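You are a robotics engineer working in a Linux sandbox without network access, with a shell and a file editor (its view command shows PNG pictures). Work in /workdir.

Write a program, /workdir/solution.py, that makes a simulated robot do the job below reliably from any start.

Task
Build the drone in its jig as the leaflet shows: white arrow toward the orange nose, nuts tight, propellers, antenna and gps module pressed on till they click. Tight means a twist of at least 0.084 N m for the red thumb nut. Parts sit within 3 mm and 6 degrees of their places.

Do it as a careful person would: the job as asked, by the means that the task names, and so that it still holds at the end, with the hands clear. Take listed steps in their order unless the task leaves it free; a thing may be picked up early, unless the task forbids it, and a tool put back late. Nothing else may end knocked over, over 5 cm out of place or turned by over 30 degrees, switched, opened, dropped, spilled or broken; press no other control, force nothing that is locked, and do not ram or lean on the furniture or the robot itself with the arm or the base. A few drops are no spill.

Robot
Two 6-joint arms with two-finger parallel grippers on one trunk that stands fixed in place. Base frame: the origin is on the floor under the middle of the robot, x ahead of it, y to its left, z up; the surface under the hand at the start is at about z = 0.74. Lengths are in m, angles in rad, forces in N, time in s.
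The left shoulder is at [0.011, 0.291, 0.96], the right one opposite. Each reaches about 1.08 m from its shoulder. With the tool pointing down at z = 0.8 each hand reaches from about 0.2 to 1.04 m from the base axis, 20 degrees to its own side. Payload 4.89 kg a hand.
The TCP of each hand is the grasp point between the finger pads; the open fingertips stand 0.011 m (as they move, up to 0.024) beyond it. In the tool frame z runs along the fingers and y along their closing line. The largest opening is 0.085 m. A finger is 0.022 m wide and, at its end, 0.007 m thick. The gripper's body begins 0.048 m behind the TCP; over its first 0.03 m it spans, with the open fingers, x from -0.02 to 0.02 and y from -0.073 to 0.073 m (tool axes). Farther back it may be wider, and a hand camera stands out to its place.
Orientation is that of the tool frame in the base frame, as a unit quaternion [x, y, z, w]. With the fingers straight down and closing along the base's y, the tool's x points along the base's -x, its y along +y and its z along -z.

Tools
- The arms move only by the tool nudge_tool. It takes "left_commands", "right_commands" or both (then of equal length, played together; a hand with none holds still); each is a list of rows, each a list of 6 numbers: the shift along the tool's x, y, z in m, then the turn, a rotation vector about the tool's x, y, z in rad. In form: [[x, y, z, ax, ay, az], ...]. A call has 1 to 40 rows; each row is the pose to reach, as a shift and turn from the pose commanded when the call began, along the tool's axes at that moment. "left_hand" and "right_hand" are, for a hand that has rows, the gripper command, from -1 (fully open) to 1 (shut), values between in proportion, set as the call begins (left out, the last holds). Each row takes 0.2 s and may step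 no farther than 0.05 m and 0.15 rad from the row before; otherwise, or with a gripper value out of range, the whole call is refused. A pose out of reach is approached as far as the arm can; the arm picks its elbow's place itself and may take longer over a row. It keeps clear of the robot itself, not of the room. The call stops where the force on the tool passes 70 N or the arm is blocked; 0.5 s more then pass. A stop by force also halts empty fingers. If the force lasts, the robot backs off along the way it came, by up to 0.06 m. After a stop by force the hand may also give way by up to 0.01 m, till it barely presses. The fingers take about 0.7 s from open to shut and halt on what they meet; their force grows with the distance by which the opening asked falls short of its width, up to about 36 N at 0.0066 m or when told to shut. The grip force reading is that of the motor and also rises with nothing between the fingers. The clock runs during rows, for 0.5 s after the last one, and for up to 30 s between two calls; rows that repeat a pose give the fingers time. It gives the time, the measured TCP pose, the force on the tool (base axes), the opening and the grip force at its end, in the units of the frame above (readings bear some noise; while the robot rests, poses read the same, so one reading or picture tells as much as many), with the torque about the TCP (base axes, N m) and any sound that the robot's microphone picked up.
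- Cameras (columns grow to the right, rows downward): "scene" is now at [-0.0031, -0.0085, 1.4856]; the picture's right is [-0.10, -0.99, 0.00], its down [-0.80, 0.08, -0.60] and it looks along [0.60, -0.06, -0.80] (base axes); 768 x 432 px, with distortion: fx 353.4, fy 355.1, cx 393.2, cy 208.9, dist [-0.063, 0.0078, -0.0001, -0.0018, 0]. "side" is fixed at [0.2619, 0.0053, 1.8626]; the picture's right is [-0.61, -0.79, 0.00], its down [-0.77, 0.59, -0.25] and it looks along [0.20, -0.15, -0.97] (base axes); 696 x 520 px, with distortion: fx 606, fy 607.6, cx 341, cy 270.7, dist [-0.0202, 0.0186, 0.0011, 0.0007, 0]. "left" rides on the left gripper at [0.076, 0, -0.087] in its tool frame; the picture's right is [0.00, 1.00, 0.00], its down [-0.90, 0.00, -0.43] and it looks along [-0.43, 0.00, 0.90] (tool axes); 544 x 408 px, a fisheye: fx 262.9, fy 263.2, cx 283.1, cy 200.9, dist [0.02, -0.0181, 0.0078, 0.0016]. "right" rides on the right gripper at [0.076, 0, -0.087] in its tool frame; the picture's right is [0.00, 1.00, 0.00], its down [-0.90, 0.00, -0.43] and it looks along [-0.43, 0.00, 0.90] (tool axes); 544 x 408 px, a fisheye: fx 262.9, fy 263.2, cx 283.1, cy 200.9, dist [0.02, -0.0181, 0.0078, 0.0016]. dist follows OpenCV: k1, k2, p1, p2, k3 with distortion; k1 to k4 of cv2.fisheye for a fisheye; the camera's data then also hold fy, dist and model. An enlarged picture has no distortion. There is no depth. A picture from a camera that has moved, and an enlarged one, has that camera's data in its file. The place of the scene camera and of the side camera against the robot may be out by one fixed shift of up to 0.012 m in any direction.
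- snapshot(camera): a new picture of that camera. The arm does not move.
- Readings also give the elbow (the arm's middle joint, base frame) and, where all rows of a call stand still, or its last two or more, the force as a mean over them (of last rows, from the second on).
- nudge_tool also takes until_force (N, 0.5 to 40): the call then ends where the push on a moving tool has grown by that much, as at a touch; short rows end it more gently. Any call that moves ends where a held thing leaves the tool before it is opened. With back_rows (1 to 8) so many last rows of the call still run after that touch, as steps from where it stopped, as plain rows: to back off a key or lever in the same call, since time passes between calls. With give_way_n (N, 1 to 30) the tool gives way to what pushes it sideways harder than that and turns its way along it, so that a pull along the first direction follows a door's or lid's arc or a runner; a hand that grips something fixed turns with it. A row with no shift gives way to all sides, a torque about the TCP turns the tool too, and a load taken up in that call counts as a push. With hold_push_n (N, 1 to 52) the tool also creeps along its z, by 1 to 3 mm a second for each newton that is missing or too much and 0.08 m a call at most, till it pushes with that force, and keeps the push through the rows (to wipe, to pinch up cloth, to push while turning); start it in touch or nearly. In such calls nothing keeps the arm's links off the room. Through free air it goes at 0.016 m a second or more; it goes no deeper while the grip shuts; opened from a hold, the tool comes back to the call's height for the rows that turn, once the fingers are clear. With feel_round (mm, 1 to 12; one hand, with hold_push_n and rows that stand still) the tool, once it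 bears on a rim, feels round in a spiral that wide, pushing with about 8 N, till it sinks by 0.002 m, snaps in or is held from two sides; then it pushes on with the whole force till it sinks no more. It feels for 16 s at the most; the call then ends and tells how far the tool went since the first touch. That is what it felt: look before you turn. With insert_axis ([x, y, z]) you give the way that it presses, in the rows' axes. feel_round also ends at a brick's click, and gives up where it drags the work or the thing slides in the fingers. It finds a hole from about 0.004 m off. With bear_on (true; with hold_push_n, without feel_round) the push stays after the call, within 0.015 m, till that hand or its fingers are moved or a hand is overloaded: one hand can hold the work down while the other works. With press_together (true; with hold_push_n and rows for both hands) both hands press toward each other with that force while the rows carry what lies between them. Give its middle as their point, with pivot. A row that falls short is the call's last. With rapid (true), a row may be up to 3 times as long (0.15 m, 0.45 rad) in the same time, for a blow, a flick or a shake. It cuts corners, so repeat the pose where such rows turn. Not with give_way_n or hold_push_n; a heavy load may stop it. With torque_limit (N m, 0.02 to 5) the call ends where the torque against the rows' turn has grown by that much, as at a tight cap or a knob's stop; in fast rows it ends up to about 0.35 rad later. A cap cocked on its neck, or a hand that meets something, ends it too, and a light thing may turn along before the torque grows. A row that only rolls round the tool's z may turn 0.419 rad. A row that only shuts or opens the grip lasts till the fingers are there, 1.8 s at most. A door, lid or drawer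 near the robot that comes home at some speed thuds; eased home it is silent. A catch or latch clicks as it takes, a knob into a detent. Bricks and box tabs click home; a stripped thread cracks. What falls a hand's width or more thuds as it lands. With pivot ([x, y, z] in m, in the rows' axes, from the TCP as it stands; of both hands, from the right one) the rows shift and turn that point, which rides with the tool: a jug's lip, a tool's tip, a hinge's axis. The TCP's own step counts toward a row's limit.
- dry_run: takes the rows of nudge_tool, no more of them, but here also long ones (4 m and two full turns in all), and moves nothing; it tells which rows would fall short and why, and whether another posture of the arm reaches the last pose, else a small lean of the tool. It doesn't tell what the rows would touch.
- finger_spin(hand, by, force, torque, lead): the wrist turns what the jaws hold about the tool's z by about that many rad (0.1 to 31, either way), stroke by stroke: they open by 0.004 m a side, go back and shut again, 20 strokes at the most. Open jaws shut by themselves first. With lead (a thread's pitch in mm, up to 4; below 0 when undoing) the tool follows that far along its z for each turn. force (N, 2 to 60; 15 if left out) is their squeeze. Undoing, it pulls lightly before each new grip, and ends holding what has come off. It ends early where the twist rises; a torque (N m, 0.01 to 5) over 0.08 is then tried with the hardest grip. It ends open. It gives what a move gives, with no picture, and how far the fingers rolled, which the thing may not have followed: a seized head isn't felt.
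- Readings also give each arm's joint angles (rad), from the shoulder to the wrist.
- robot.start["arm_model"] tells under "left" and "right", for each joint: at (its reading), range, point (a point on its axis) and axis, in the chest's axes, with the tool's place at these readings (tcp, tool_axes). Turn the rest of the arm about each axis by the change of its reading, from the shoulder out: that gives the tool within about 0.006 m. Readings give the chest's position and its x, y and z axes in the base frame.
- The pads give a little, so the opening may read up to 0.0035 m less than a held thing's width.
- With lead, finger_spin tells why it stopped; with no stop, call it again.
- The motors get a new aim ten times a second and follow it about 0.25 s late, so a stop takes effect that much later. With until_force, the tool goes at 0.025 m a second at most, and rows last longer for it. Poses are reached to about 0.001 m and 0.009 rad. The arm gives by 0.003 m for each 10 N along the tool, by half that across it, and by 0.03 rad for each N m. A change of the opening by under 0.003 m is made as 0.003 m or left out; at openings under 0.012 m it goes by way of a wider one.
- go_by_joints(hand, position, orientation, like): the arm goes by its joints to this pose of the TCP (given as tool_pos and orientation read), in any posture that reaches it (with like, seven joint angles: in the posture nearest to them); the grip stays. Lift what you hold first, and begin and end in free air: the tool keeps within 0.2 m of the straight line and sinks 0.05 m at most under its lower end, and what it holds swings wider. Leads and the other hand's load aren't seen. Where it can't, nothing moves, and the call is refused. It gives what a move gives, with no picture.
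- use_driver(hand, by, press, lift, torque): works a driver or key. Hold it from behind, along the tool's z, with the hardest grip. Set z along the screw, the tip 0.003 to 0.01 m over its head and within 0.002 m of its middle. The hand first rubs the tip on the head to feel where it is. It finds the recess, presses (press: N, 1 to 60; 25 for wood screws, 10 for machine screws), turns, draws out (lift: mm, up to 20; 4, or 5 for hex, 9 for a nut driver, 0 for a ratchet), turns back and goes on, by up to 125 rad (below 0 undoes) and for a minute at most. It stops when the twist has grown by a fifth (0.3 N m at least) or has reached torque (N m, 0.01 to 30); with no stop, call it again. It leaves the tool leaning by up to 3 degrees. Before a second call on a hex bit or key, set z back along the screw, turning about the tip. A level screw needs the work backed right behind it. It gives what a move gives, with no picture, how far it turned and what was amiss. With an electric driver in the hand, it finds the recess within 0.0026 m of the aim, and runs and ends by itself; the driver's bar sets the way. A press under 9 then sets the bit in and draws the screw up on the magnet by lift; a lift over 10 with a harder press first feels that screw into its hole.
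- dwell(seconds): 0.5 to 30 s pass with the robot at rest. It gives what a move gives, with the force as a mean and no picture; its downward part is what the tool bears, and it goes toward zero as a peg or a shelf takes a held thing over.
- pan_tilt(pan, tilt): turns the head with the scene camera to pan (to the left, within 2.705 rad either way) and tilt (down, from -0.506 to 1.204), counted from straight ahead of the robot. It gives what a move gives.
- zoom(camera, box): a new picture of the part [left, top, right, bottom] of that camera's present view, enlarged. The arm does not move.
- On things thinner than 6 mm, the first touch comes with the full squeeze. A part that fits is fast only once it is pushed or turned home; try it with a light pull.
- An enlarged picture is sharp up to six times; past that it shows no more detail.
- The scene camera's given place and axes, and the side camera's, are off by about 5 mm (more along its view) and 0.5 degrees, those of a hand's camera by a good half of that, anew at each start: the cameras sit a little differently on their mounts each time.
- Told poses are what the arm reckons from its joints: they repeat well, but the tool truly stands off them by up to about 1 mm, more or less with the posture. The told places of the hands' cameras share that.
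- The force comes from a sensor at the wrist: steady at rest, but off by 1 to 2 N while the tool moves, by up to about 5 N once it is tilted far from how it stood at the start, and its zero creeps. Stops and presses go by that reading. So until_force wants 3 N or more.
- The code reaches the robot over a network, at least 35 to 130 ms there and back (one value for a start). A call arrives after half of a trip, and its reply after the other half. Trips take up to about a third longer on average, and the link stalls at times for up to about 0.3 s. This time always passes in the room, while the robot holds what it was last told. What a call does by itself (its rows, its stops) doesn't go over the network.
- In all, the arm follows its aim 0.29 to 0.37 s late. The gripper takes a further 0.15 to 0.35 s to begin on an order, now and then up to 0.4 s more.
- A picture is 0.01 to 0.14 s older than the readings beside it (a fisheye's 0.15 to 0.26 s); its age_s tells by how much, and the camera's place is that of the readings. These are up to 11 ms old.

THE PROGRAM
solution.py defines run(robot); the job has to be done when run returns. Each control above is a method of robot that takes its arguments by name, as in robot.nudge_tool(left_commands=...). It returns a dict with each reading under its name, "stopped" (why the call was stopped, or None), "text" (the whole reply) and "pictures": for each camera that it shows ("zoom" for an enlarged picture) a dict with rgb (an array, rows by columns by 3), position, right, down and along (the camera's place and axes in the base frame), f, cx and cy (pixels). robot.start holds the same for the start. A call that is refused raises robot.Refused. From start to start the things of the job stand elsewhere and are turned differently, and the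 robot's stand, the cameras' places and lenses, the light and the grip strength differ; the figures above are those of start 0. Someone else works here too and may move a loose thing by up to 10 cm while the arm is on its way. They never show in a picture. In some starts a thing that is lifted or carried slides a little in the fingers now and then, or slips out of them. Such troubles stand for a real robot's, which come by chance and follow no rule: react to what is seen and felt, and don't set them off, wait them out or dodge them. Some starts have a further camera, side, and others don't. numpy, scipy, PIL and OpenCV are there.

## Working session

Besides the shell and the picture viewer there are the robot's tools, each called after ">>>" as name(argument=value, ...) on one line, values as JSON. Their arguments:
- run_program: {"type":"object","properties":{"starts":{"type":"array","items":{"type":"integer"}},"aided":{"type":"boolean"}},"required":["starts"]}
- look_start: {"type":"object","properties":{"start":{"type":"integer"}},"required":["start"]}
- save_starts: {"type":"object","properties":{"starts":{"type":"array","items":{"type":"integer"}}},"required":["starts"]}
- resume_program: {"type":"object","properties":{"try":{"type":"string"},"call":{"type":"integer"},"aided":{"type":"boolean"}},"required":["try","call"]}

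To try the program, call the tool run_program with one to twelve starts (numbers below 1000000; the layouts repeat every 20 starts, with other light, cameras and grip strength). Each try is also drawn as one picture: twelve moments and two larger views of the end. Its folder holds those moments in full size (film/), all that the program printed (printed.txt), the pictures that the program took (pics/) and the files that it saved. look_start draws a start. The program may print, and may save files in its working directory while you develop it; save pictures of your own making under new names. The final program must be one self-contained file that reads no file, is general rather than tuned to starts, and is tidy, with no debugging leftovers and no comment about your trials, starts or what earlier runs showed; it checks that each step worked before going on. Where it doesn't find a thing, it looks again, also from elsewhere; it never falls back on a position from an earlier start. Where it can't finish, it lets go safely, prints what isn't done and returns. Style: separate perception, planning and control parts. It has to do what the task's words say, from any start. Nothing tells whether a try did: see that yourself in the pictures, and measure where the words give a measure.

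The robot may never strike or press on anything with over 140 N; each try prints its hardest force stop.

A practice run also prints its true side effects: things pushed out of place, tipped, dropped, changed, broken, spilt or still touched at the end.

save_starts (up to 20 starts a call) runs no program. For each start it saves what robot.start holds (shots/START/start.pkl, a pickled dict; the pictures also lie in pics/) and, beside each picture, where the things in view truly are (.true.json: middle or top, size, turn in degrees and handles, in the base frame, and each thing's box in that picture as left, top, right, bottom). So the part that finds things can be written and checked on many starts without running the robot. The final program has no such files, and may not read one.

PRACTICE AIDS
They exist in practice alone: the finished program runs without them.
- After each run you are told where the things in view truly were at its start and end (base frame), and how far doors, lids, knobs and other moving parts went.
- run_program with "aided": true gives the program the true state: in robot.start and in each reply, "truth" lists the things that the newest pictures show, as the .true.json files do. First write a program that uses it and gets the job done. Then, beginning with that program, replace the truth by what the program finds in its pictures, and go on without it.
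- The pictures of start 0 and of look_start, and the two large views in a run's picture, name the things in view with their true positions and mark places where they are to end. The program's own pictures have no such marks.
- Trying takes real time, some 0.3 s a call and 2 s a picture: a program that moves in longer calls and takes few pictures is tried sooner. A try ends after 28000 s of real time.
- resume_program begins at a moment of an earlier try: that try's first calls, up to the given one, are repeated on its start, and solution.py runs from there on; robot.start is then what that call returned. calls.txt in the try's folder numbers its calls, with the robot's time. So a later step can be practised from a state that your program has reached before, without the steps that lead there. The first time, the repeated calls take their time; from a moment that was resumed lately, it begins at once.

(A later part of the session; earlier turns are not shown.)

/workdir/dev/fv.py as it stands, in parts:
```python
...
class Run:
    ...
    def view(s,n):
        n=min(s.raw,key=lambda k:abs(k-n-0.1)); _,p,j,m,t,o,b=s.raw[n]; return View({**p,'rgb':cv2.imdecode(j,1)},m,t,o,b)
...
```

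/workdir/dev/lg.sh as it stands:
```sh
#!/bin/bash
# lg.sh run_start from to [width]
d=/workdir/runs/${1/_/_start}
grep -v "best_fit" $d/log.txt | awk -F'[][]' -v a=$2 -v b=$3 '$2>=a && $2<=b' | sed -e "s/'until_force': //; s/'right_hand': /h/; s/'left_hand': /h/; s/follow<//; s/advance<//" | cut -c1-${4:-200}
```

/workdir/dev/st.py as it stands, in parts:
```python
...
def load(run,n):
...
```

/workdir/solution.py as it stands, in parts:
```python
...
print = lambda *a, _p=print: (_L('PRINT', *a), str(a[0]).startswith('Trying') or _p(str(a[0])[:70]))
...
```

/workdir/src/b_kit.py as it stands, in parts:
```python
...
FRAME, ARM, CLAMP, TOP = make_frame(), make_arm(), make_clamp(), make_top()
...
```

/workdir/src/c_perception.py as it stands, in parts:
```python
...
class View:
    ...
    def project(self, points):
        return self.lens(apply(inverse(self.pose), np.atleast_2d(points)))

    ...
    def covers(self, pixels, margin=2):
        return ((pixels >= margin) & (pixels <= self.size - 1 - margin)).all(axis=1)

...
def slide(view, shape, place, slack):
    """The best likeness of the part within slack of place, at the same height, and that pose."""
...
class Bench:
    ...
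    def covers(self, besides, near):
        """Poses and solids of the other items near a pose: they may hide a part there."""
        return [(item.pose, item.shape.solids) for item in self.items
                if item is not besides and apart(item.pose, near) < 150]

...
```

```bash
cd /workdir; python3 dev/sm.py 020 | cut -c1-420; dev/lg.sh 020_39 25 70 230 | grep -v '   fit' | head -40
```

```text
020_start25 aaa^9 a <97:motor arm has slipped out of fingers> a^9 CEF <182:flight controller has moved> F <202:flight controller has slipped out of fingers> FP <248:camera pod has slipped out of fingers> PTO <316:top plate has slipped out of fingers> Onnnn <406:thumb nut has slipped out of fingers> n^57 _n[454:gap7.8]G <468:gps module isn't where it was seen> G <487:gps module has slipped out of fingers> G <507:gps m
020_start30 a <36:motor arm has slipped out of fingers> a <60:motor arm has slipped out of fingers> aaaa <151:motor arm is caught> a <173:motor arm has slipped out of fingers> a <199:motor arm has slipped out of fingers> aC <243:clamp plate has slipped out of fingers> C^9 EFP <328:camera pod has slipped out of fingers> PT[374:gap32.2]~O <396:top plate has slipped out of fingers> Onnn <469:thumb nut has slipped out of
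020_start31 aaa^14 _an_n_a <139:motor arm has slipped out of fingers> aCE <205:speed controller has slipped out of fingers> E^9 F <252:flight controller has slipped out of fingers> F^143 _F^43 _F <308:flight controller has slipped out of fingers> FPT <374:tail mount has slipped out of fingers> TOnnnn <480:thumb nut has slipped out of fingers> nG <512:gps module isn't where it was seen> G^9  <533:gps module has slippe
020_start39 a <35:motor arm has slipped out of fingers> a^57  <59:nudge_tool was refused: row 1 steps farther than a row can>  <61:right hand fell short>  <63:right hand fell short>  <65:right hand fell short>  <67:right hand fell short>  <69:right hand fell short>  <71:right hand fell short>  <73:right hand fell short>  <75:right hand fell short>  <77:right hand fell short>  <79:right hand fell short>  <81:right han
020_start40 a <35:motor arm has slipped out of fingers> a^57 _aaaa <147:motor arm has slipped out of fingers> aC <191:clamp plate has slipped out of fingers> CEFP <272:camera pod has slipped out of fingers> P <294:fingers met something on their way to camera pod> P_P[339:gap33.6]~TO <383:top plate has slipped out of fingers> Onn <437:thumb nut has slipped out of fingers> n <463:thumb nut has slipped out of fingers> n
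020_start41 aa <55:motor arm has slipped out of fingers> a^9 a^17 a^9 CEFPT <226:tail mount has slipped out of fingers> T^9 Onnn <326:thumb nut has slipped out of fingers> n <352:thumb nut has slipped out of fingers> n^90 _n <392:thumb nut has slipped out of fingers> nn <433:thumb nut isn't where it was seen> n^43 _n <469:thumb nut has slipped out of fingers> n <496:thumb nut has slipped out of fingers> n^86 _n <537:
020_start42 aaa <79:motor arm has slipped out of fingers> a^9  <104:motor arm has slipped out of fingers> a <130:motor arm has slipped out of fingers> aA <169:antenna isn't where it was seen> n_n_aCE <259:speed controller has slipped out of fingers> EFP[325:gap21.2]TOn[385:gap8.5]n <404:thumb nut has slipped out of fingers> nnnGApypy The drone is built. cpu 138 real 2387
020_start43 a <35:motor arm has slipped out of fingers> aaan_aCEFPTOn <267:thumb nut has slipped out of fingers> nnnn <346:thumb nut has slipped out of fingers> n^57 _nGApypy^9  The drone is built. cpu 65 real 1704
020_start44 aa <56:motor arm has slipped out of fingers> aa^9 n_aCE <177:speed controller has slipped out of fingers> EF <225:flight controller has slipped out of fingers> FPT <282:tail mount has slipped out of fingers> T^9 _T <322:tail mount has slipped out of fingers> T <344:fingers met something on their way to tail mount> T <366:fingers met something on their way to tail mount> T <388:fingers met something on the
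020_start45 aaa <74:fingers met something on their way to motor arm> aaC <135:clamp plate has slipped out of fingers> CEFPTO <252:top plate has slipped out of fingers> O <278:top plate has slipped out of fingers> O <304:top plate has slipped out of fingers> A <322:antenna isn't where it was seen> Onn <376:fingers met something on their way to thumb nut> n <396:thumb nut has slipped out of fingers> n <418:fingers met 
020_start46 a^9 an_a <87:motor arm has slipped out of fingers> a <113:motor arm has slipped out of fingers> aE_aCE <215:speed controller has slipped out of fingers> EF <263:flight controller has slipped out of fingers> FPT <325:tail mount has slipped out of fingers> T <351:tail mount has slipped out of fingers> TO <396:top plate has slipped out of fingers> Onn <457:thumb nut has slipped out of fingers> n <481:fingers
020_start47 aaaa_aCEF <171:flight controller has slipped out of fingers> F <192:right hand fell short> F^9 P <236:camera pod has slipped out of fingers> PT^9 O[306:gap10.3]~n[331:gap7.6]~n[355:gap8.7]n <375:thumb nut has slipped out of fingers> n <401:thumb nut has slipped out of fingers> n <427:thumb nut has slipped out of fingers> n^57 _nn <478:thumb nut isn't where it was seen> n_nG <533:gps module has slipped out
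[25] items [('base ', 612, -21), ('motor', 584, 78), ('motor', 629, 139), ('motor', 783, 78), ('motor', 554, 142), ('top p', 760, -303), ('clamp', 760, -201), ('speed', 571, -153), ('fligh', 838, -335), ('camer', 663, -137), ('tai
[25] === motor arm left at (524.5,77.9,755.3 y0.0 l8.0) cost 2.1 cpu 11 real 78
[26] t41 l hover r10  -> (578.7,78.4,876.0 y-179.7 l0.4) F[0.5, -0.1, -0.6] w85.3 
[28] t43 l travel r5 {h0.534} -> (547.5,80.6,824.2 y179.0 l7.8) F[0.7, 0.2, -0.2] w19.7 
[30] t44 l take r3  -> (549.4,80.2,815.6 y178.9 l8.2) F[0.6, -0.2, -0.1] w19.7 
[31] t47 l take r8 {6} -> (553.9,77.7,780.1 y178.9 l8.2) F[0.2, 0.2, 0.1] w19.7 
[32] t48 l set_fingers<take r1 {h1.0} -> (553.9,77.8,780.1 y179.0 l8.2) F[0.4, 0.2, 0.1] w14.5 
[33] t50 l pull<lift r5 {12} -> (553.6,77.6,804.0 y179.0 l8.2) F[0.6, 0.4, -0.8] w14.5 
[33]    plan left mount at [31.0, 0.0, -3.0] side 180 lean 0 lift 0.0 cost 1.8 item (525.7,77.7,754.8 y-0.8 l8.0)
[34] t53 l travel r15  -> (588.4,37.5,832.9 y-56.2 l0.8) F[0.2, 0.6, -1.1] w14.5 
[34]    DROP motor arm row 13/16 at (605.6,11.7,811.2 y123.8 l0.8)
[35] t55 l travel<line_up r4 {h0.447} -> (590.1,33.6,831.0 y-45.2 l0.4) F[0.0, 0.0, 0.3] w23.5 
[35] MISHAP the motor arm has slipped out of the fingers
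[35] PRINT Trying again: the motor arm has slipped out of the fingers.
[36] t56 l set_fingers<let_go r1 {h0.259} -> (590.2,33.5,830.9 y-45.2 l0.4) F[0.0, 0.2, 0.2] w31.6 
[37] t57 l let_go r3  -> (589.8,33.5,865.9 y-45.2 l0.4) F[0.1, 0.3, -0.6] w31.6 
[38] t60 l hover r12 {h-1.0} -> (603.5,55.6,895.4 y179.9 l0.1) F[-0.2, 0.2, -0.6] w84.7 
[40] t62 l hover r3 {h-1.0} -> (557.7,95.9,894.6 y180.0 l0.1) F[0.5, 0.6, -0.3] w84.7 
[42] t68 l hover r8 {h-1.0} -> (642.1,226.4,1090.3 y179.9 l6.9) F[0.3, 0.1, -0.2] w84.7 
[45] t70 l hover r5  -> (561.7,355.2,1050.3 y179.9 l6.9) F[0.2, -0.1, -0.5] w84.7 
[46] t72 r hover r7 {h-1.0} -> (642.2,-274.2,1090.6 y180.0 l6.8) F[0.1, -0.5, -0.9] w85.3 
[48] === motor arm right at (579.9,-25.0,758.6 y108.3 l95.2) cost 28.8 cpu 22 real 193
[49] t81 r hover r8  -> (600.0,1.8,880.5 y-165.1 l0.1) F[0.3, 0.2, -0.2] w85.3 
[51] t83 r hover r3  -> (578.2,-51.9,872.5 y-164.6 l0.1) F[0.6, -0.5, -0.1] w85.3 
[53] t89 r travel r7 {h0.308} -> (516.7,16.6,799.7 y-165.3 l39.2) F[-0.4, 0.3, -0.6] w29.3 
[55] t91 r take r3  -> (522.4,20.2,791.2 y-165.2 l39.7) F[-1.6, 1.0, -1.2] w29.3 
[56] t92 r take r4 {6} -> (533.1,23.7,777.8 y-165.2 l39.7) F[-1.3, 1.1, -1.4] w29.3 
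[57] t94 r set_fingers<take r1 {h1.0} -> (533.0,23.7,777.8 y-165.2 l39.7) F[-1.3, 1.1, -0.8] w23.5 
[58] t95 r pull<lift r5 {12} -> (532.7,23.7,802.6 y-165.3 l39.6) F[-1.0, 0.5, -1.6] w23.5 
[58]    plan right ASIDE at [62.4, 3.4, 15.8] side 90 lean 57 lift 1.5 cost 28.0 item (580.7,-24.6,758.6 y108.3 l96.5)
[59] t99 r travel r18  -> (613.4,154.4,841.5 y-66.8 l28.0) F[1.9, 0.6, -1.4] w23.5 
[59] MISHAP nudge_tool was refused: row 1 steps farther than a row can; nothing moved
[59] PRINT Trying again: nudge_tool was refused: row 1 steps farther than a row can; nothing moved.
[60] t100 r pull<lift r5 {12} -> (613.3,154.3,842.6 y-67.0 l27.9) F[1.4, 0.9, -1.2] w23.5 
[61] t101 r travel r9  -> (613.3,154.3,842.4 y-67.0 l27.9) F[1.2, 0.8, -1.0] w23.5 
[61] MISHAP the right hand fell short
[61] PRINT Trying again: the right hand fell short.
[62] t102 r pull<lift r5 {12} -> (613.3,154.3,842.5 y-67.0 l27.9) F[1.4, 0.9, -1.0] w23.5 
[63] t103 r travel r9  -> (613.3,154.3,842.4 y-67.0 l27.9) F[1.5, 0.9, -1.0] w23.5 
[63] MISHAP the right hand fell short
```

```bash
cd /workdir; awk '/^\[59\]/,/^\[60\]/' runs/020_start39/texts.txt | cut -c1-400 | head -30; awk '/^\[61\]/,/^\[62\]/' runs/020_start39/texts.txt | cut -c1-600 | grep -v "^left\|^chest\|^head" | head; python3 - <<'EOF'
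import pickle
s=pickle.load(open('/workdir/runs/020_start39/start.pkl','rb'))
print(s['arm_model']['right']['range'])
EOF
grep -n "fell short" runs/020_start47/log.txt | head -3; dev/lg.sh 020_47 186 192 230 | grep -v '   fit' | head
```

```text
[59] clock: 98.9
left_tool_pos: [0.5606, 0.3549, 1.0498]
left_orientation: [0.001, 0.998, 0.001, 0.06]
left_ft_force: [0.2, -0.1, -0.3]
left_wrist_torque: [-0.01, 0.03, -0.02]
left_grip_width: 0.0847
left_grasp_force: 0.0
left_joint angles: [-0.147, -0.045, 0.0, 1.892, 1.965, 1.555, -0.147]
left_elbow: [0.042, 0.4099, 1.385]
right_tool_pos: [0.6134, 0.1544, 0.842]
right_orientation: [0.798, -0.552, 0.136, 0.2]
right_ft_force: [1.9, 0.6, -1.4]
right_wrist_torque: [-0.16, 0.24, -0.11]
right_grip_width: 0.0235
right_grasp_force: 43.0
right_joint angles: [0.74, 1.157, 0.0, 0.518, 1.328, 1.922, -1.127]
right_elbow: [0.3431, -0.152, 1.1311]
right hand out of reach, approached as far as the arm can: row 15 (row 15: the arm would meet the other arm; short by 0.017 m and 0.227 rad)
right joints allow a turn about the tool's z of: [4.189, -1.92]
chest position: [0.0001, 0.0, 0.9599]
chest axes: [[1.0, 0.0001, 0.0], [-0.0001, 1.0, 0.0001], [0.0, -0.0001, 1.0]]
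head pan, tilt: [-0.052, 0.853]
[60] clock: 99.9
[61] clock: 100.8
right_tool_pos: [0.6133, 0.1543, 0.8429]
right_orientation: [0.797, -0.553, 0.135, 0.2]
right_ft_force: [1.2, 0.8, -1.0]
right_wrist_torque: [-0.16, 0.14, -0.08]
right_grip_width: 0.0235
right_grasp_force: 42.8
right_joint angles: [0.74, 1.155, 0.0, 0.518, 1.328, 1.922, -1.127]
right_elbow: [0.3429, -0.1529, 1.1309]
right hand out of reach, approached as far as the arm can: row 1 (row 1: the arm would meet the other arm; short by 0.015 m and 0.192 rad)
[[-2.96706, 2.96706], [-1.65806, 1.95477], [0.0, 0.0], [0.03491, 2.86234], [-1.15192, 4.76475], [-2.96706, 2.96706], [-3.05433, 3.05433]]
258:[192] MISHAP the right hand fell short
259:[192] PRINT Trying again: the right hand fell short.
[186] t272 r hover r7  -> (797.3,15.8,894.1 y-113.7 l0.1) F[-0.8, 0.3, -0.3] w84.8 
[188] t274 r hover r3  -> (825.6,-36.0,885.5 y-114.3 l0.1) F[-0.4, -0.7, 0.0] w84.8 
[190] t285 r travel r5 {h-0.028} -> (792.4,-18.9,815.6 y-112.8 l9.5) F[0.4, -0.7, 6.0] w43.6 
[192] t286 r take r3  -> (789.6,-18.2,815.2 y-113.0 l9.0) F[-1.4, -1.3, 25.9] w45.2 
[192] MISHAP the right hand fell short
[192] PRINT Trying again: the right hand fell short.
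```

```bash
cd /workdir; grep -E "MISHAP|===|plan|DROP" runs/020_start25/log.txt | awk -F'[][]' '$2>=455 && $2<=640' | cut -c1-170 | head -30; echo; grep -E "MISHAP|===|plan|DROP" runs/020_start44/log.txt | awk -F'[][]' '$2>=275 && $2<=400' | cut -c1-170 | head -24; echo;  grep -E "MISHAP|===|plan|DROP" runs/020_start46/log.txt | awk -F'[][]' '$2>=450 && $2<=620' | cut -c1-170 | head -24
```

```text
[464] === gps module left at (746.3,587.2,750.0 y57.1 l0.0) cost 3.0 cpu 104 real 1518
[468] MISHAP the gps module isn't where it was seen
[477] === gps module right at (830.2,-248.8,750.0 y73.6 l0.0) cost 2.0 cpu 111 real 1546
[485]    plan right mount at [0.0, 0.0, 6.5] side 90 lean 0 lift 0.0 cost 1.3 item (838.3,-250.9,739.3 y74.4 l0.4)
[486]    DROP gps module row 9/17 at (770.2,-100.4,794.4 y81.7 l0.0)
[487] MISHAP the gps module has slipped out of the fingers
[500] === gps module right at (773.3,-47.1,762.5 y152.6 l179.1) cost 85.4 cpu 116 real 1588
[507] MISHAP the gps module has moved
[520] === gps module right at (774.4,-46.1,760.1 y-117.5 l168.0) cost 110.6 cpu 129 real 1651
[531]    plan right ASIDE at [-8.8, 0.0, 7.4] side -0 lean 143 lift 3.0 cost 84.2 item (773.0,-46.2,762.7 y-116.9 l176.7)
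[535] === gps module right at (557.5,-82.0,762.4 y-60.0 l85.9) cost 81.2 cpu 134 real 1687
[545]    plan right ASIDE at [-3.4, 0.0, 6.8] side -180 lean 57 lift 0.0 cost 63.3 item (558.7,-83.5,763.0 y129.4 l96.7)
[549] === antenna right at (683.7,73.5,757.0 y105.0 l28.2) cost 64.8 cpu 137 real 1715
[553] MISHAP the antenna isn't where it was seen
[562] === gps module right at (529.6,-40.8,750.0 y61.4 l0.0) cost 2.1 cpu 140 real 1744
[573]    plan right mount at [0.0, 0.0, 6.5] side -90 lean 0 lift 0.0 cost 1.2 item (529.0,-40.6,749.4 y-29.8 l0.3)
[581] MISHAP the top plate isn't seen in its place
[593] === gps module right at (531.0,-41.8,750.0 y27.1 l0.0) cost 1.8 cpu 145 real 1879
[604]    plan right mount at [0.0, 0.0, 6.5] side 180 lean 0 lift 0.0 cost 1.8 item (531.0,-41.8,749.5 y29.7 l0.8)
[605]    DROP gps module row 10/11 at (670.3,64.8,818.6 y3.8 l0.3)
[606] MISHAP the gps module has slipped out of the fingers
[620] === gps module left at (737.6,74.5,771.8 y-19.3 l144.9) cost 69.0 cpu 160 real 2145
[633]    plan right ASIDE at [0.0, -1.5, 12.7] side 90 lean 158 lift 3.0 cost 95.0 item (735.4,70.7,764.0 y85.7 l163.9)
[638] === gps module right at (559.9,-79.4,765.1 y-120.0 l103.1) cost 63.4 cpu 166 real 2288

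[280]    plan right mount at [25.0, 0.0, 8.0] side 180 lean 0 lift 0.0 cost 2.3 item (803.3,-300.8,749.6 y-0.1 l0.4)
[281]    DROP tail mount row 11/16 at (820.8,-93.8,811.8 y-0.3 l0.3)
[282] MISHAP the tail mount has slipped out of the fingers
[295] === tail mount right at (801.2,-88.7,772.1 y17.4 l145.0) cost 92.3 cpu 99 real 1115
[306]    plan right ASIDE at [26.5, 0.0, 8.6] side 180 lean 9 lift 0.0 cost 14.7 item (814.5,-84.6,752.8 y17.1 l35.7)
[310] === tail mount right at (690.7,-172.0,750.0 y0.0 l0.0) cost 2.1 cpu 104 real 1165
[320]    plan right mount at [25.0, 0.0, 8.0] side 180 lean 0 lift 0.0 cost 2.3 item (691.8,-172.6,749.5 y0.3 l0.3)
[321]    DROP tail mount row 8/13 at (778.2,-75.2,810.7 y0.2 l0.4)
[322] MISHAP the tail mount has slipped out of the fingers
[335] === tail mount right at (796.6,-79.5,775.9 y75.6 l94.7) cost 196.4 cpu 118 real 1241
[344] MISHAP the fingers met something on their way to the tail mount
[357] === tail mount right at (796.4,-78.9,777.1 y75.3 l94.6) cost 200.5 cpu 130 real 1307
[366] MISHAP the fingers met something on their way to the tail mount
[379] === tail mount right at (796.6,-78.9,776.7 y75.4 l94.6) cost 215.6 cpu 140 real 1363
[388] MISHAP the fingers met something on their way to the tail mount

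[455]    plan right mount at [0.0, 0.0, 2.5] side -150 lean 0 lift 0.0 cost 0.8 item (566.9,-105.7,750.9 y-0.0 l0.3)
[456]    DROP thumb nut row 7/11 at (635.5,-20.8,802.6 y-0.1 l0.1)
[457] MISHAP the thumb nut has slipped out of the fingers
[471] === thumb nut left at (637.7,9.3,754.1 y24.8 l85.8) cost 84.0 cpu 124 real 1466
[481] MISHAP the fingers met something on their way to the thumb nut
[495] === thumb nut left at (637.5,9.7,755.5 y24.7 l83.6) cost 87.5 cpu 129 real 1530
[505] MISHAP the fingers met something on their way to the thumb nut
[519] === thumb nut left at (637.8,9.4,754.9 y24.9 l81.7) cost 93.5 cpu 136 real 1593
[529] MISHAP the fingers met something on their way to the thumb nut
[543] === thumb nut left at (570.5,59.0,751.8 y-75.0 l1.0) cost 1.8 cpu 141 real 1649
[554]    plan left mount at [0.0, 0.0, 2.5] side -120 lean 0 lift 0.0 cost 0.8 item (569.4,59.4,750.4 y-75.0 l0.2)
[563] === thumb nut right at (584.4,-238.9,750.0 y0.0 l0.0) cost 1.3 cpu 142 real 1690
[574]    plan right mount at [0.0, 0.0, 2.5] side 135 lean 0 lift 0.0 cost 0.8 item (583.0,-239.5,750.3 y60.0 l0.1)
[583] === thumb nut right at (642.9,12.3,750.0 y0.0 l0.0) cost 46.9 cpu 144 real 1733
[591] MISHAP the fingers met something on their way to the thumb nut
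[600] === thumb nut left at (642.3,10.9,750.0 y0.0 l0.0) cost 48.6 cpu 147 real 1767
[608] MISHAP the fingers met something on their way to the thumb nut
[618] === thumb nut right at (642.9,11.9,750.0 y0.0 l0.0) cost 49.2 cpu 150 real 2059
```

```bash
cd /workdir/dev; K=0.62 C=4 python3 fv.py 020_25 503p 523p 538p 565p 580p 623p 020_44 338p 341p 020_46 474p 479p 586p 589p
```

```text
(no output)
```

View /tmp/a.png

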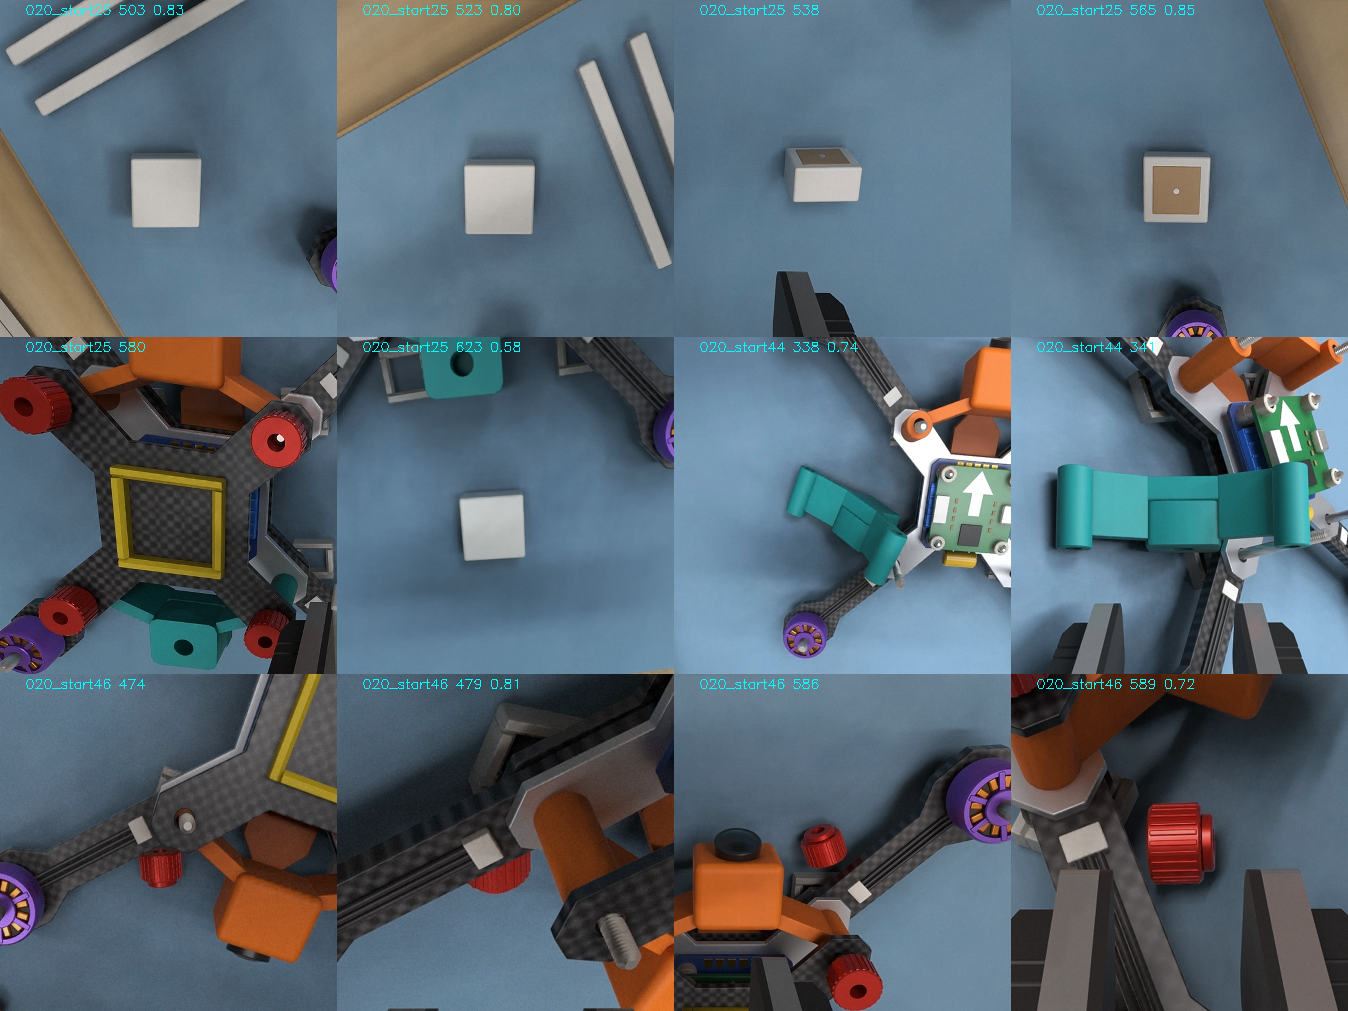

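```bash
cd /workdir; dev/lg.sh 020_25 500 548 200 | grep -v '   fit' | grep -v "hover\|PRINT" | head -40; grep "fit see_seat\|fit locate_carrier\|fit look_at_carrier" runs/020_start25/log.txt | awk -F'[][]' '$2>=440 && $2<=585' | cut -c1-150 | head -8
```

```text
[500] === gps module right at (773.3,-47.1,762.5 y152.6 l179.1) cost 85.4 cpu 116 real 1588
[506] t769 r travel r10 {h0.271} -> (743.9,-31.4,796.0 y153.4 l47.0) F[1.2, -0.8, -0.7] w31.2 
[507] MISHAP the gps module has moved
[508] t770 r set_fingers<let_go r1 {h0.078} -> (743.9,-31.5,796.0 y153.5 l47.0) F[1.4, -0.4, -0.5] w39.1 
[509] t772 r let_go r3  -> (721.1,-20.4,819.6 y153.5 l47.0) F[1.6, -1.8, -0.8] w39.1 
[520] === gps module right at (774.4,-46.1,760.1 y-117.5 l168.0) cost 110.6 cpu 129 real 1651
[526] t805 r travel r10 {h0.271} -> (762.5,-64.5,802.3 y-116.8 l33.3) F[0.0, -0.1, -0.3] w31.5 
[528] t807 r take r3  -> (765.5,-60.5,794.7 y-116.8 l33.3) F[-0.1, -0.1, -0.1] w31.5 
[529] t809 r take r5 {6} -> (771.0,-50.0,777.6 y-116.8 l33.3) F[-0.1, -0.3, -0.6] w31.5 
[530] t810 r set_fingers<take r1 {h1.0} -> (771.1,-50.1,777.7 y-116.8 l33.3) F[-0.4, -0.3, -0.5] w24.9 
[531] t812 r pull<lift r5 {12} -> (770.9,-50.0,801.9 y-116.8 l33.3) F[0.4, -0.3, -0.2] w24.9 
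[531]    plan right ASIDE at [-8.8, 0.0, 7.4] side -0 lean 143 lift 3.0 cost 84.2 item (773.0,-46.2,762.7 y-116.9 l176.7)
[532] t816 r travel r18  -> (565.2,-94.3,781.8 y120.1 l57.1) F[-1.0, 1.5, 0.6] w24.9 
[533] t819 r put_aside r17 {3} -> (565.1,-94.5,771.2 y120.2 l57.2) F[-1.3, 0.8, 1.7] w24.9 STOP row 10 (right hand): touch
[534] t820 r set_fingers<let_go r1 {h0.226} -> (565.1,-94.5,771.1 y120.1 l57.1) F[-1.4, 0.9, 1.0] w32.9 
[535] t821 r let_go r3  -> (577.5,-116.6,787.4 y120.1 l57.1) F[-1.4, 0.8, 0.6] w32.9 
[535] === gps module right at (557.5,-82.0,762.4 y-60.0 l85.9) cost 81.2 cpu 134 real 1687
[540] t830 r travel r7 {h0.271} -> (533.8,-47.8,801.4 y118.4 l42.9) F[1.7, -1.0, -0.1] w32.9 
[542] t831 r take r3  -> (539.9,-53.9,793.7 y120.1 l39.4) F[1.6, -1.2, -0.6] w32.9 
[543] t833 r take r5 {6} -> (547.7,-65.0,777.4 y120.0 l39.4) F[1.1, -0.5, -0.9] w32.9 
[544] t834 r set_fingers<take r1 {h1.0} -> (547.6,-65.0,777.5 y120.0 l39.5) F[1.3, -0.6, -0.9] w24.9 
[545] t836 r pull<lift r5 {12} -> (547.7,-65.2,801.1 y120.0 l39.4) F[1.5, -1.5, -1.3] w24.9 
[545]    plan right ASIDE at [-3.4, 0.0, 6.8] side -180 lean 57 lift 0.0 cost 63.3 item (558.7,-83.5,763.0 y129.4 l96.7)
[546] t840 r travel r13  -> (544.7,-48.9,785.8 y150.7 l57.4) F[-1.9, 0.2, 1.0] w24.9 
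[547] t843 r put_aside r17 {3} -> (544.7,-48.8,771.1 y150.6 l57.4) F[-1.8, 0.8, 1.2] w24.9 STOP row 13 (right hand): touch
[548] t844 r set_fingers<let_go r1 {h0.226} -> (544.7,-48.8,771.1 y150.6 l57.4) F[-1.7, 0.7, 0.7] w32.9 
[449]    fit locate_carrier<see_seat base plate v[448] (643.8,79.6,750.1 y-179.9 l0.5) s0.57 d(0.55 0.61 0.07 | 0.4 -0.2 0.1)
[449]    fit locate_carrier<see_seat base plate v[448] (643.8,79.6,750.1 y-179.9 l0.5) s0.55 d(0.55 0.63 0.07 | 0.4 -0.2 0.1)
[452]    fit locate_carrier<see_seat base plate v[451] (643.6,79.6,750.0 y-179.8 l0.5) s0.55 d(0.70 0.67 -0.00 | 0.4 -0.2 0.1)
[452]    fit locate_carrier<see_seat base plate v[451] (643.6,79.6,750.0 y-179.8 l0.5) s0.55 d(0.71 0.66 0.01 | 0.4 -0.2 0.2)
[458]    fit locate_carrier<see_seat base plate v[457] (644.0,79.8,750.2 y-179.8 l0.2) s0.55 d(0.26 0.47 0.24 | 0.2 0.0 0.2)
[458]    fit locate_carrier<see_seat base plate v[457] (644.0,79.7,750.2 y-179.8 l0.3) s0.55 d(0.27 0.54 0.21 | 0.3 -0.0 0.2)
[575]    fit look_at_carrier<bring top plate v[575] (641.5,76.5,794.1 y175.1 l1.2) s0.31 d(2.82 2.50 0.01 | -1.2 0.3 -5.1)
[577]    fit look_at_carrier<bring top plate v[577] (641.1,78.4,795.1 y171.4 l3.7) s0.42 d(3.23 0.59 1.04 | -3.2 2.2 -8.8)
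```

```bash
cd /workdir; for d in runs/01[5-7]_* runs/01[89]_* runs/020_*; do awk -v d=$d '/DROP/{drop=NR} /MISHAP.*slipped/{ if (NR-drop>4 || !drop) print d, prev2 " || " prev1 " || " $0 } !/   fit/{prev2=prev1; prev1=$0}' $d/log.txt; done | sed -e 's/runs.//; s/F\[[^]]*\]//g; s/has slipped out of the fingers//' | cut -c1-250 | head -40
```

```text
017_start2 [196] t304 r follow<travel r8  -> (626.8,-71.0,787.1 y-150.1 l0.2)  w0.0  || [197] t306 r advance<put_aside r17 {'until_force': 3} -> (626.6,-71.0,782.0 y-150.1 l0.2)  w0.0 STOP row 6 (right hand): touch || [197] MISHAP the flight controll
018_start20 [290]    plan right mount at [0.0, 0.0, -4.5] side 180 lean 0.0 lift 0.0 cost 0.7 item (710.1,-401.5,758.6 y-0.2 l0.1) || [291] t511 r follow<travel r14  -> (621.8,-185.7,833.1 y179.9 l0.3)  w20.3 STOP row 14 (right hand): the held thing 
018_start32 [125]    plan left ASIDE at [8.0, 0.0, -3.0] side 180 lean 0.0 lift 0.0 cost 15.4 item (812.1,188.1,762.6 y-124.2 l0.1) || [126] t252 l follow<travel r15  -> (796.0,203.9,802.7 y104.1 l3.2)  w0.0 STOP row 5 (left hand): the held thing lef
018_start35 [258] t480 l follow<travel r16  -> (755.6,287.2,870.2 y-179.5 l13.0)  w17.1  || [259] t482 l follow<travel r15  -> (756.7,362.0,852.6 y-115.4 l35.5)  w0.0 STOP row 7 (left hand): the held thing left the tool || [259] MISHAP the clamp plat
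018_start35 [713]    plan left mount at [0.0, 0.0, 1.2] side 0 lean 0.0 lift 0.0 cost 1.2 item (661.5,353.0,749.5 y-119.6 l0.1) || [714] t1283 l follow<travel r18  -> (744.8,79.1,831.9 y179.4 l0.5)  w0.0 STOP row 16 (left hand): the held thing left t
018_start37 [492] t877 r set_fingers<take r1 {'right_hand': 1.0} -> (661.3,-127.7,812.4 y-73.8 l65.1)  w8.0  || [493] t878 r advance<lift r5 {'until_force': 12} -> (661.0,-127.1,836.5 y-73.5 l65.1)  w0.0 STOP row 5 (right hand): the held thing left t
019_start23 [855]    plan right mount at [0.0, 0.0, 49.0] side -45 lean 0 lift 0.0 cost 0.9 item (595.4,-219.9,703.2 y-120.3 l0.1) || [856] t1249 r follow<hover r17  -> (673.4,-155.7,843.0 y-165.1 l0.5)  w0.0 STOP row 8 (right hand): the held thing l
019_start24 [473] t827 r set_fingers<take r1 {'right_hand': 1.0} -> (768.6,-148.4,776.5 y179.9 l0.3)  w12.6  || [474] t828 r pull<lift r5 {'until_force': 12} -> (768.6,-148.3,800.1 y179.9 l0.3)  w0.0 STOP row 5 (right hand): the held thing left the t
019_start24 [589]    plan right mount at [0.0, 0.0, 8.5] side 90 lean 0 lift 0.0 cost 0.8 item (768.1,-436.7,749.9 y69.9 l0.7) || [590] t988 r follow<hover r19  -> (766.6,-335.4,818.4 y169.4 l0.7)  w0.0 STOP row 7 (right hand): the held thing left th
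019_start24 [614]    plan right mount at [0.0, 0.0, 8.5] side 120 lean 0 lift 0.0 cost 0.8 item (764.8,-392.5,749.9 y61.7 l0.3) || [615] t1022 r follow<hover r17  -> (764.3,-236.5,826.9 y-172.1 l0.3)  w0.0 STOP row 9 (right hand): the held thing left
019_start29 [329]    plan right mount at [0.0, 0.0, -4.5] side -90 lean 0 lift 0.0 cost 2.7 item (827.8,-39.7,794.4 y0.1 l0.4) || [330] t573 r follow<travel r12  -> (794.2,29.6,826.5 y179.9 l0.2)  w34.9 STOP row 12 (right hand): the held thing left t
019_start29 [598]    plan left mount at [0.0, 0.0, -4.5] side 180 lean 0 lift 3.0 cost 20.2 item (827.4,223.5,749.9 y89.9 l0.2) || [599] t1012 l follow<travel r7  -> (816.1,156.9,808.7 y-120.9 l0.3)  w18.7 STOP row 6 (left hand): the held thing left 
020_start30 [59] t105 l set_fingers<take r1 {'left_hand': 1.0} -> (637.9,-10.3,800.1 y-45.4 l35.8)  w14.0  || [60] t108 l pull<lift r11 {'until_force': 12} -> (641.4,-12.9,852.7 y-45.5 l0.5)  w0.0 STOP row 11 (left hand): the held thing left the tool
020_start30 [198]    plan right mount at [61.4, 0.0, -3.0] side 180 lean 0 lift 0.0 cost 6.0 item (741.3,-16.1,769.0 y-9.8 l6.4) || [199] t364 r follow<travel r11  -> (786.5,-87.1,830.4 y152.2 l3.2)  w0.0 STOP row 5 (right hand): the held thing left 
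020_start45 [500] t759 r set_fingers<take r1 {'right_hand': 1.0} -> (598.4,177.8,780.6 y-21.5 l60.8)  w10.4  || [501] t761 r pull<lift r5 {'until_force': 12} -> (598.5,177.8,801.6 y-21.8 l60.6)  w0.0 STOP row 5 (right hand): the held thing left the t
```

```bash
cd /workdir; dev/lg.sh 020_25 455 499 200 | grep -v '   fit' | grep -v "PRINT" | sed 's/F\[/[/' | cut -c1-130 | head -40; cd dev; python3 - <<'EOF'
from fv import *
R=Run('020_25'); ns=[n for n in sorted(R.raw) if 460<n<560]
import st
j,_=st.load('020_25',464); b=j['bench']; arms=[i for i in b.mounted if i.shape is ARM]
for n in ns:
    v=R.view(n); out=[]
    for a in arms:
        if v.covers(v.project(a.key),40)[0]:
            l,p=slide(v,ARM,a.pose,25)
            if l>.45: out.append((p-a.pose)[:2,3].round(1).tolist())
    if out: print(n,out)
EOF
```

```text
[455] t691 l pull<bring r7 {6} -> (677.0,51.4,837.4 y150.1 l0.6) [0.1, -0.3, 0.7] w12.3 
[456] t694 l travel r7  -> (677.3,51.3,836.6 y150.1 l0.2) [-0.2, -0.4, 0.7] w12.3 
[459] t696 l line_up r3  -> (676.4,51.1,836.7 y150.1 l0.2) [-0.3, -0.4, 0.7] w12.3 
[460] t698 l lower r8 {4} -> (676.2,50.2,828.6 y150.1 l0.3) [0.1, -2.6, 0.6] w12.3 
[461] t699 l lower r6 {4} -> (676.4,50.1,828.3 y150.1 l0.3) [0.4, -0.8, 1.0] w12.3 STOP row 4 (left hand): touch
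[461]    lower thumb nut True gap 3.8
[462] t700 l set_fingers<let_go r1 {h0.522} -> (676.4,50.9,828.3 y150.1 l0.3) [0.3, -0.5, 0.8] w20.3 
[463] t702 l let_go r3  -> (676.3,50.8,851.4 y150.1 l0.3) [-0.2, -0.4, 0.3] w20.3 
[464] === gps module left at (746.3,587.2,750.0 y57.1 l0.0) cost 3.0 cpu 104 real 1518
[465] t705 l hover r13  -> (766.2,616.6,866.0 y-122.9 l0.0) [-0.1, -0.1, 0.9] w20.3 
[467] t707 l hover r5  -> (707.8,611.9,867.2 y-122.9 l0.1) [-0.3, -0.6, 0.6] w20.3 
[468] MISHAP the gps module isn't where it was seen
[469] t712 l set_fingers<let_go r1 {h0.334} -> (707.9,611.7,867.1 y-122.9 l0.0) [-0.2, -0.4, 0.5] w28.3 
[470] t714 l let_go r3  -> (708.7,611.7,902.8 y-122.9 l0.1) [-0.4, -0.3, 0.9] w28.3 
[471] t716 l hover r9 {h-1.0} -> (643.4,332.3,1090.6 y-180.0 l6.9) [0.1, -0.5, 0.4] w85.1 
[474] t718 l hover r5  -> (563.7,461.9,1050.3 y-180.0 l6.9) [0.0, -0.2, 0.7] w85.1 
[475] t720 r hover r7 {h-1.0} -> (643.5,-167.2,1089.9 y179.8 l6.8) [0.3, -0.9, -0.1] w85.1 
[477] === gps module right at (830.2,-248.8,750.0 y73.6 l0.0) cost 2.0 cpu 111 real 1546
[478] t726 r hover r7  -> (864.4,-257.9,881.3 y163.8 l0.3) [-0.1, -1.1, -0.8] w85.1 
[480] t729 r travel r6 {h0.271} -> (832.3,-248.8,790.6 y164.3 l9.4) [-0.4, -0.8, -0.8] w30.8 
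[482] t730 r take r3  -> (838.8,-250.8,780.7 y164.4 l0.6) [-0.3, -0.5, -1.0] w30.8 
[483] t732 r take r3 {6} -> (837.7,-250.7,769.2 y164.4 l0.6) [-0.2, -0.9, -0.4] w30.8 
[484] t733 r set_fingers<take r1 {h1.0} -> (837.7,-250.7,769.4 y164.4 l0.6) [-0.2, -0.5, -0.2] w25.3 
[485] t735 r pull<lift r5 {12} -> (837.9,-251.1,793.8 y164.4 l0.6) [-0.1, -0.8, -0.5] w25.3 
[485]    plan right mount at [0.0, 0.0, 6.5] side 90 lean 0 lift 0.0 cost 1.3 item (838.3,-250.9,739.3 y74.4 l0.4)
[486] t738 r hover r11  -> (769.7,-100.3,824.5 y171.7 l0.0) [0.3, -0.9, -0.5] w24.9 
[486]    DROP gps module row 9/17 at (770.2,-100.4,794.4 y81.7 l0.0)
[487] t739 r hover<look_at_carrier r4 {h0.202} -> (729.4,-10.0,836.7 y176.0 l0.3) [-0.6, -0.8, -0.1] w33.6 
[487] MISHAP the gps module has slipped out of the fingers
[488] t741 r set_fingers<let_go r1 {h0.021} -> (729.6,-10.4,836.6 y176.0 l0.3) [-0.6, -0.9, -0.1] w41.6 
[489] t742 r let_go r3  -> (729.4,-10.4,871.9 y176.0 l0.3) [0.1, -0.8, -0.3] w41.6 
[490] t744 r hover r5 {h-1.0} -> (765.1,-10.2,894.6 y179.7 l0.4) [-0.2, -0.3, -1.2] w85.1 
[492] t746 r hover r5 {h-1.0} -> (720.3,-50.2,894.9 y-179.8 l0.3) [0.1, -1.0, -0.4] w85.1 
[494] t750 r hover r8 {h-1.0} -> (573.7,-167.7,1090.4 y179.8 l6.8) [-0.1, -0.7, -0.9] w85.1 
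[497] t752 r hover r4  -> (564.7,-298.6,1051.4 y-179.7 l6.8) [0.4, -1.6, -0.6] w85.1 
[498] t754 l hover r6 {h-1.0} -> (573.7,332.2,1089.6 y-180.0 l6.8) [0.2, -0.7, 0.5] w85.1 
472 [[0.0, 0.0], [-1.0, 0.2], [1.4, -1.2], [0.0, 0.0]]
477 [[0.6, -2.2], [-0.0, -2.9], [-0.0, -2.0]]
491 [[0.0, -0.0]]
493 [[0.0, -0.8]]
496 [[0.8, -1.5], [0.8, -1.3], [-0.0, -1.1]]
499 [[-0.0, 0.9], [-2.5, 0.5], [0.8, -1.1]]
516 [[3.4, -13.6]]
519 [[2.7, -13.3], [3.3, 2.5], [-15.7, -14.9]]
551 [[2.7, -12.9]]
553 [[3.0, -12.5], [0.2, 6.3]]
558 [[4.1, -14.8], [-15.5, -15.0]]
```

```bash
cd /workdir; ls shots/3/pics shots/7/pics | head -30; python3 - <<'EOF'
import cv2,glob,numpy as np
ims=[cv2.resize(cv2.imread(f'/workdir/shots/{s}/pics/000_scene.png'),(576,324)) for s in (1,3,7,14)]
cv2.imwrite('/tmp/a.png',np.vstack([np.hstack(ims[:2]),np.hstack(ims[2:])]))
EOF
```

```text
shots/3/pics:
000_left.json
000_left.png
000_left.true.json
000_right.json
000_right.png
000_right.true.json
000_scene.json
000_scene.png
000_scene.true.json
000_side.json
000_side.png
000_side.true.json

shots/7/pics:
000_left.json
000_left.png
000_left.true.json
000_right.json
000_right.png
000_right.true.json
000_scene.json
000_scene.png
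000_scene.true.json
000_side.json
000_side.png
000_side.true.json
```

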